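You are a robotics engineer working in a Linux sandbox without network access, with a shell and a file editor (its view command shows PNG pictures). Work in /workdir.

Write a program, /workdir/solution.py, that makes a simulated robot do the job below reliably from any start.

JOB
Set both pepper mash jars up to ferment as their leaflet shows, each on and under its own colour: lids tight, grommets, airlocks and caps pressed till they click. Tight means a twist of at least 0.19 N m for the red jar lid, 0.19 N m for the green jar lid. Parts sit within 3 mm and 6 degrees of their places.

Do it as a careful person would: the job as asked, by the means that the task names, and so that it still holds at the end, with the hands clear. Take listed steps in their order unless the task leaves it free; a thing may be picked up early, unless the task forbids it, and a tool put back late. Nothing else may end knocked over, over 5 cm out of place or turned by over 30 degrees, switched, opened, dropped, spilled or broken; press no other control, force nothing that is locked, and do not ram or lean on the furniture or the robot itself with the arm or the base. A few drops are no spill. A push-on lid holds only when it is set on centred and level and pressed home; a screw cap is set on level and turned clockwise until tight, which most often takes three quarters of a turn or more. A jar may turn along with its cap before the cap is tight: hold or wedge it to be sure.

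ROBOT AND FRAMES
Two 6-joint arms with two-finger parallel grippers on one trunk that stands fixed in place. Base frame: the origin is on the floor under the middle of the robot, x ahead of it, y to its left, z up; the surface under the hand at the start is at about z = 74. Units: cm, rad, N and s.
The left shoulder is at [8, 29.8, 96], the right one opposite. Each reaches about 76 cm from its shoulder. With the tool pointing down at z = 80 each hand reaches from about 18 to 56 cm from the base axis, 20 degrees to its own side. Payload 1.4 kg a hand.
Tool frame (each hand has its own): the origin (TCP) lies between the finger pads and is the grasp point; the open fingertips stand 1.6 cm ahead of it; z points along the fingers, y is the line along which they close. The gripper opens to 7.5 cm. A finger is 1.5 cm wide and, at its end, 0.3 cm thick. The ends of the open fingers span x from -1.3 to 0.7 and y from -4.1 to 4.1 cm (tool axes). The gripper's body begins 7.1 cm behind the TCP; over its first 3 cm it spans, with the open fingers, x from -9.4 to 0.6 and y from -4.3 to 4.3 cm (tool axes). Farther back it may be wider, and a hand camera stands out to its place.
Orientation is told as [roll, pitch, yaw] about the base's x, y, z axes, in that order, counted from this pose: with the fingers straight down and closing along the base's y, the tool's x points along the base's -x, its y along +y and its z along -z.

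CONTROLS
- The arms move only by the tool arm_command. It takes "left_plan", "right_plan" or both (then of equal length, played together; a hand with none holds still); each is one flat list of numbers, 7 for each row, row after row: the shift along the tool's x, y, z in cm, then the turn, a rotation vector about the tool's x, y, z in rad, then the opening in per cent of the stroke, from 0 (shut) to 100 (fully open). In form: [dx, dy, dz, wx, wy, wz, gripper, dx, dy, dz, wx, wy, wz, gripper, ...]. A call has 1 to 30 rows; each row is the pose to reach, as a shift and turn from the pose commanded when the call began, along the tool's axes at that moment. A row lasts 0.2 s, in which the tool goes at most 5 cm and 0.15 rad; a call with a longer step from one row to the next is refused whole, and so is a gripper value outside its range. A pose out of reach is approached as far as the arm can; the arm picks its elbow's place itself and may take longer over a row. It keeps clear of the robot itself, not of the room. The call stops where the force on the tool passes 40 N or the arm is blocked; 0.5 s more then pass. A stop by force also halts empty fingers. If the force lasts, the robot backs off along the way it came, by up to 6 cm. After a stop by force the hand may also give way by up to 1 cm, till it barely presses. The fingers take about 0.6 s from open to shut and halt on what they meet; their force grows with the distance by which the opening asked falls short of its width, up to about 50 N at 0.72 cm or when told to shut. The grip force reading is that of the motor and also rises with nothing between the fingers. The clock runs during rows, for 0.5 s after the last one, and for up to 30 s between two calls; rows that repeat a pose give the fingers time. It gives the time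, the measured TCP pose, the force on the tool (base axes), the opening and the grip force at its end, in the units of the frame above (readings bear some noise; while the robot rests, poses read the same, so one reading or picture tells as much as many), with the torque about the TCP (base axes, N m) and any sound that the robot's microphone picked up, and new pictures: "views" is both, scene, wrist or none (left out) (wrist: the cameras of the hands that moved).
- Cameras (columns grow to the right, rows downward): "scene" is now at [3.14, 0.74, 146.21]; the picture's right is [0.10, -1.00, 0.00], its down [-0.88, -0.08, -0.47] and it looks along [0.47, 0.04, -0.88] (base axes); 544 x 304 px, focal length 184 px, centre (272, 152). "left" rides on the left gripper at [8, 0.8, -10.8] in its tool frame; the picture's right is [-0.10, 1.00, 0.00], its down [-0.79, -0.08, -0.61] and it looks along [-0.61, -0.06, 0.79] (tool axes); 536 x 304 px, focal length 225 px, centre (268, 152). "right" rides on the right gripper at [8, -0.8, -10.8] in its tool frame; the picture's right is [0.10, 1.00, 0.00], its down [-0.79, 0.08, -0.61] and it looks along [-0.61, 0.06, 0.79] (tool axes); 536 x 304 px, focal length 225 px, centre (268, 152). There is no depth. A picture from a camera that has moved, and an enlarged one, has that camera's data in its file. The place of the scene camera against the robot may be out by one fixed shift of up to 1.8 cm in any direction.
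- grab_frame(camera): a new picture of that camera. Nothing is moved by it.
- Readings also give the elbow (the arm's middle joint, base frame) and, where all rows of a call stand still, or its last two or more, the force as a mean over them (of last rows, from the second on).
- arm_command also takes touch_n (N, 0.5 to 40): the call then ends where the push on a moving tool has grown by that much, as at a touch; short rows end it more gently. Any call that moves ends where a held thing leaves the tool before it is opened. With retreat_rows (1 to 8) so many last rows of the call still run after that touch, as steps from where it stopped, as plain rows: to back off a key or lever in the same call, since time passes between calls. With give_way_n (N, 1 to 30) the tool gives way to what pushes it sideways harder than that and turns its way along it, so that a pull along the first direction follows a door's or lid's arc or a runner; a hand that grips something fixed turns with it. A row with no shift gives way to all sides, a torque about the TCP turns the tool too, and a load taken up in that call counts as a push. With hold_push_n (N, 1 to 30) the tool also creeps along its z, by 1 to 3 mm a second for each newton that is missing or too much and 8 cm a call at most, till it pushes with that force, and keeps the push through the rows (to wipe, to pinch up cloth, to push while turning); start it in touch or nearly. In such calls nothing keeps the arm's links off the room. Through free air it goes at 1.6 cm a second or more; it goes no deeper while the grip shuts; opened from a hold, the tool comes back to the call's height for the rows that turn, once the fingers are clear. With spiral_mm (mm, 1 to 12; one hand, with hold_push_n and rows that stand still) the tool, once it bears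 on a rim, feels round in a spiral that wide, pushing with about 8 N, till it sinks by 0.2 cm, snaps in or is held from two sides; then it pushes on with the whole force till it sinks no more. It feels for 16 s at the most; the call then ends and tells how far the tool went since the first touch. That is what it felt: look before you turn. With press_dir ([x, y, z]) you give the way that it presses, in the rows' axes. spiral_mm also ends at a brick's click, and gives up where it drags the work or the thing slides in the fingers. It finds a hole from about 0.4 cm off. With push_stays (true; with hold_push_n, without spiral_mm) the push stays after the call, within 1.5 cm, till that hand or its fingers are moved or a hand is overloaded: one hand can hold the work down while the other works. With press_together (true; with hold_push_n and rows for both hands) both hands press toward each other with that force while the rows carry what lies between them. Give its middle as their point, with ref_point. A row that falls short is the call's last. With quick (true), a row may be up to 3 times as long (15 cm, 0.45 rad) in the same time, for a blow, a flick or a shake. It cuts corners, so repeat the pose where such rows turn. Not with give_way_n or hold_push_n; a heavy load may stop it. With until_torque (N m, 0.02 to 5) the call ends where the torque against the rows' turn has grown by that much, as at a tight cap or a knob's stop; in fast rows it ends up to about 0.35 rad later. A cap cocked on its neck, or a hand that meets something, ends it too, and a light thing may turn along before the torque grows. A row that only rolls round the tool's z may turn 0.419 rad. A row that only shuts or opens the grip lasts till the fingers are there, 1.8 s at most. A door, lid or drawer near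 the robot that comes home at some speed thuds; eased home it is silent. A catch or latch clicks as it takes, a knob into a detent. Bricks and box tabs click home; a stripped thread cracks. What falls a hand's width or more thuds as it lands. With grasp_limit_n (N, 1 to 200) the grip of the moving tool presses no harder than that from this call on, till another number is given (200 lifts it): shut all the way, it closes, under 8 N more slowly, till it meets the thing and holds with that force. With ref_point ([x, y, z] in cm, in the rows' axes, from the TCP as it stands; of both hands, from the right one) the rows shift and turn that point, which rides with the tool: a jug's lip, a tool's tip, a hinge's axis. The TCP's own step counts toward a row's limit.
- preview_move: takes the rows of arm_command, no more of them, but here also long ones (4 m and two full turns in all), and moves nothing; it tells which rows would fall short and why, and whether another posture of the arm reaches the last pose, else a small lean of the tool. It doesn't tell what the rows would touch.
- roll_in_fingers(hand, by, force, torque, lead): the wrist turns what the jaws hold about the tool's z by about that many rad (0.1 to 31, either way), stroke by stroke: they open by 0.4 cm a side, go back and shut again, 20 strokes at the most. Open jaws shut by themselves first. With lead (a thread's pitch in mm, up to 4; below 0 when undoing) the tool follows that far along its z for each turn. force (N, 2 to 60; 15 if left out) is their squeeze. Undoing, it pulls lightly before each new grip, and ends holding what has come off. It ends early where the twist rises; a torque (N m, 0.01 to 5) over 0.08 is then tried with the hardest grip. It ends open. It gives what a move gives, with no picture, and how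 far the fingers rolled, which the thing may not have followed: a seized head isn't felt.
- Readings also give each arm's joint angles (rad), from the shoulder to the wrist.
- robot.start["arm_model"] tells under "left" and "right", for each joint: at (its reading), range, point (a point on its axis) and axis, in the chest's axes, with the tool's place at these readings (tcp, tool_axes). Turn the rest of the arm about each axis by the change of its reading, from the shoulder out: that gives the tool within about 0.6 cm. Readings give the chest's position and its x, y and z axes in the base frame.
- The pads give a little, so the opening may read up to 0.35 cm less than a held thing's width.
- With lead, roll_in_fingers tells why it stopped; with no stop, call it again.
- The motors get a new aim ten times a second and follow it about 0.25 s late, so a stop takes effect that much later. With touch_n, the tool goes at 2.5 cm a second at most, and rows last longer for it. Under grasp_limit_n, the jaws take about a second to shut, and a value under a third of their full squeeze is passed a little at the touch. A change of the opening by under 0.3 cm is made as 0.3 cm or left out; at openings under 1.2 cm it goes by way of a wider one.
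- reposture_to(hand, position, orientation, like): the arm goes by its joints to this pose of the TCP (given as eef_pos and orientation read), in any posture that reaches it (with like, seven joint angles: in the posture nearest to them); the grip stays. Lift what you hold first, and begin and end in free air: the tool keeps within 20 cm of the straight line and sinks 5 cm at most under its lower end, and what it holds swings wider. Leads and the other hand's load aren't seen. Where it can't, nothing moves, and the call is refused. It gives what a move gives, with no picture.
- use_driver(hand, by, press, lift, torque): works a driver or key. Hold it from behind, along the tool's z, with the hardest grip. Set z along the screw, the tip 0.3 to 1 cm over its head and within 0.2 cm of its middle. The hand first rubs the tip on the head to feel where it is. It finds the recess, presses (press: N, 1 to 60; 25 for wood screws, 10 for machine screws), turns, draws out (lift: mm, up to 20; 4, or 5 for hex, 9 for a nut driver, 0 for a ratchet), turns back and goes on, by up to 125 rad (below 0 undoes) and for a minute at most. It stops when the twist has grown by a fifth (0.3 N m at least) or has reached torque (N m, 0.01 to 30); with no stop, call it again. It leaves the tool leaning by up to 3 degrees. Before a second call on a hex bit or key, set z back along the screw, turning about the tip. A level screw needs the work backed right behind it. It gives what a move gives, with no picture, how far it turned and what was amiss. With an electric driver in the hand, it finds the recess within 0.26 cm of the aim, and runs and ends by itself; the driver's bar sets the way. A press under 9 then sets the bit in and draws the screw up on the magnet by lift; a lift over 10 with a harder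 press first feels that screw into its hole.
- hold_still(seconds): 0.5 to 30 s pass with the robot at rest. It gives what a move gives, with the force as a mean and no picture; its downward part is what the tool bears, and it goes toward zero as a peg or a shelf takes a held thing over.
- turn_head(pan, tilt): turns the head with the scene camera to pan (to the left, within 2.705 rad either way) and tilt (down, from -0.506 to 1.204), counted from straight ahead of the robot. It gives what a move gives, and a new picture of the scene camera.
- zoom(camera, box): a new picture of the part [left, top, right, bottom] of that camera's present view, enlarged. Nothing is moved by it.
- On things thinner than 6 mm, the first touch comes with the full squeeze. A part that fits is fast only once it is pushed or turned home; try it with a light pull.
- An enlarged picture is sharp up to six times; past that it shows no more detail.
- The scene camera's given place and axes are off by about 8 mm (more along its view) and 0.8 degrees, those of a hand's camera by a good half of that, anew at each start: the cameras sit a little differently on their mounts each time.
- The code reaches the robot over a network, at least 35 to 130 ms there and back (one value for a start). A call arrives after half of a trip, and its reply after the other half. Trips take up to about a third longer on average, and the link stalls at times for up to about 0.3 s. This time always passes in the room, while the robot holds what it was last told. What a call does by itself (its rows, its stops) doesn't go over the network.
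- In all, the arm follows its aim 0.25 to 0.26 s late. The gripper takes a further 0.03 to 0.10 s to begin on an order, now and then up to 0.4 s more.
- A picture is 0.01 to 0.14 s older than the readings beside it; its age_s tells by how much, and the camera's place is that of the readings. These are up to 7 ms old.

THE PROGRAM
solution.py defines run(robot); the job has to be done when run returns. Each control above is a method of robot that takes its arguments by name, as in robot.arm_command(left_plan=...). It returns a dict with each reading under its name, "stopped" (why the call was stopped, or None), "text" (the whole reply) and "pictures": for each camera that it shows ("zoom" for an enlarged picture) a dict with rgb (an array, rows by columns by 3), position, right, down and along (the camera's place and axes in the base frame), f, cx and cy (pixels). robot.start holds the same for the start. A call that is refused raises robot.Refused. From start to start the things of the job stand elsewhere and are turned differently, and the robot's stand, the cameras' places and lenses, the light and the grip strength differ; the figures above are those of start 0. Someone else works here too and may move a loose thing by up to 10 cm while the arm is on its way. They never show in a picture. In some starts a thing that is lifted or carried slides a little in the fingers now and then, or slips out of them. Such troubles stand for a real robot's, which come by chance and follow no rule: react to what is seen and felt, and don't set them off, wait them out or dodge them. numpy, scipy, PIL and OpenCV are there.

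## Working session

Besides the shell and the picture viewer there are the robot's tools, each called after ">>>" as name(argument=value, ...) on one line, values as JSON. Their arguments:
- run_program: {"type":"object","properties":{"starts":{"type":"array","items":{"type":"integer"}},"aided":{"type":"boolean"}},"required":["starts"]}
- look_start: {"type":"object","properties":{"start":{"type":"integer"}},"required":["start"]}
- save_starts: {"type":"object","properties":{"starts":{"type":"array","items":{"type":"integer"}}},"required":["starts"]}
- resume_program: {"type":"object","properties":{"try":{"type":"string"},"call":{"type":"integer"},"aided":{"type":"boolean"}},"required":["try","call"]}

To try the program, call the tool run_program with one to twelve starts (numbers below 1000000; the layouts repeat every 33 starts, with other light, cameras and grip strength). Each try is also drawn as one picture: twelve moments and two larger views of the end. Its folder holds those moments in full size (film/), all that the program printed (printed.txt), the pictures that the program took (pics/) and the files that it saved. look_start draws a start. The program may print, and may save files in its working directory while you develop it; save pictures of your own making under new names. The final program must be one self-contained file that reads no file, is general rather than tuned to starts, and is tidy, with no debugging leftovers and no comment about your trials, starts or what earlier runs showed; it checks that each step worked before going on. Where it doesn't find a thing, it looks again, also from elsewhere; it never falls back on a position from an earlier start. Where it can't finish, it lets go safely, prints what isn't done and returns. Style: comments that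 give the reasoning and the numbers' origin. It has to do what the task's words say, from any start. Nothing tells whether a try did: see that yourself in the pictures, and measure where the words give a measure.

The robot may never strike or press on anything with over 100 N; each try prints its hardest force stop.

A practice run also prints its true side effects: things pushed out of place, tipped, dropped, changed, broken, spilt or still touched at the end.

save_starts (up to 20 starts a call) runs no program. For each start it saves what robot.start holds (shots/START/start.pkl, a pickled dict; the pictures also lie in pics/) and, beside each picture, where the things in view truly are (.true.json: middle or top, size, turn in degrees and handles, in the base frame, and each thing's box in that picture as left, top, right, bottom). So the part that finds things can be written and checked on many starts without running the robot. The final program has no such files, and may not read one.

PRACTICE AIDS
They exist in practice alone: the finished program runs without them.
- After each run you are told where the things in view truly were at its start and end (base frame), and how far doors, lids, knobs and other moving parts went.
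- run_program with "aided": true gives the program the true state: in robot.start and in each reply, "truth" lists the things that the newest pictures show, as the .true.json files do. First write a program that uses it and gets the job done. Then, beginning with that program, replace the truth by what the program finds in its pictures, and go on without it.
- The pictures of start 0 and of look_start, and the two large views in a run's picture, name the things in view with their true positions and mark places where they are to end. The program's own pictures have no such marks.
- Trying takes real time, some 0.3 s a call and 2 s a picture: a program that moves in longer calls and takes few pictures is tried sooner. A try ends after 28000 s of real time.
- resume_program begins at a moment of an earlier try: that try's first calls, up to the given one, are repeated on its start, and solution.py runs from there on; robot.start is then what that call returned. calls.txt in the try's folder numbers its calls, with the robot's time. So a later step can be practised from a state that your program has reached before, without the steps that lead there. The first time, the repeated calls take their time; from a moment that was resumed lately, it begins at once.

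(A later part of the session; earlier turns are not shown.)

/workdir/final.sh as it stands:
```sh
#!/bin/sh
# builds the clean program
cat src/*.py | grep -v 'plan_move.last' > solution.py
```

>>> run_program(starts=[29], aided=true)

```text
start 29: the program ran to its end; ended at 5356 s after 5148 calls; force stops 0; side effects: none; picture: runs/048_start29/film.png
truly, at the start (base frame, cm): jar stand middle [57.1, 14.8, 75.6], turned 117.0 degrees; red mash jar middle [76.5, 43.8, 78.6], turned 139.0 degrees; glass weight middle [45.3, 44.9, 75.1], turned 30.0 degrees; white airlock bell middle [33.5, 8.1, 75.5], turned -177.0 degrees; glass weight middle [59.3, -3.9, 75.1], turned 91.0 degrees; white airlock bell middle [44.0, -17.8, 75.5], turned -155.0 degrees; red jar lid middle [38.7, 26.9, 74.9], turned -15.0 degrees; red grommet middle [61.0, 33.4, 74.8], turned -43.0 degrees; red airlock middle [37.5, 43.6, 75.7], turned -17.0 degrees; red airlock cap middle [40.6, 17.7, 74.8], turned -145.0 degrees; green jar lid middle [38.2, -5.9, 74.9], turned 135.0 degrees; green grommet middle [51.8, 38.1, 74.8], turned 154.0 degrees; green airlock middle [59.1, -20.8, 75.5], turned -90.0 degrees; green airlock cap middle [48.4, -5.2, 74.8], turned 112.0 degrees; airlock rack middle [61.0, -13.5, 75.2], turned -88.0 degrees
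truly, at the end (base frame, cm): jar stand middle [57.2, 14.8, 75.6], turned 117.0 degrees; red mash jar middle [59.4, 9.3, 79.8], turned 117.0 degrees; glass weight middle [54.1, 19.8, 82.1], turned 1.0 degrees; green mash jar middle [54.1, 19.7, 79.8], turned 115.0 degrees; glass weight middle [59.4, 9.4, 82.1], turned 105.0 degrees; white airlock bell middle [60.0, 9.2, 91.6], turned -148.0 degrees; red jar lid middle [59.4, 9.3, 83.9], turned -151.0 degrees; red grommet middle [59.4, 9.3, 85.1], turned -80.0 degrees; red airlock middle [59.4, 9.3, 87.6], turned 144.0 degrees; red airlock cap middle [37.7, 6.1, 74.8], turned -130.0 degrees; green jar lid middle [54.1, 19.7, 83.9], turned 55.0 degrees; green grommet middle [54.1, 19.7, 85.0], turned 134.0 degrees; green airlock middle [54.1, 19.7, 87.5], turned 112.0 degrees; green airlock cap middle [48.4, -5.2, 74.8], turned 112.0 degrees
red jar: the red jar doesn't go in
red jar: the red jar doesn't go in
red jar: stopped in row 4 (left hand): the held thing left the tool; the commanded pose is now the measured one
red jar: the red jar doesn't go in
green jar: the green jar is not where it should be
green lid: the green lid is not where it should be
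red grommet: forced drop
green grommet: forced drop
red bell: forced drop
green bell: no bell is to be seen
green bell: no room for the right hand
green bell: no room for the right hand
green bell: no room for the right hand
green bell: no room for the right hand
green bell: no room for the right hand
red cap: the red cap doesn't go in
red cap: the red cap doesn't go in
red cap: the red cap doesn't go in
red cap: the red cap doesn't go in
red cap: the red cap doesn't go in
red cap: the red cap doesn't go in
Not done: the bell of the green jar
Not done: the cap of the red jar
Not done: the cap of the green jar
```

```bash
cd /workdir; sh final.sh; python3 -m py_compile solution.py && wc -l solution.py; grep -n "log(\|Spy\|pickle" solution.py | head
```

```text
2341 solution.py
722:# Tints as log(red / green) and log(blue / green) less those of the bare table, which takes out
760:    logs = np.log(view.smooth + 4)
```

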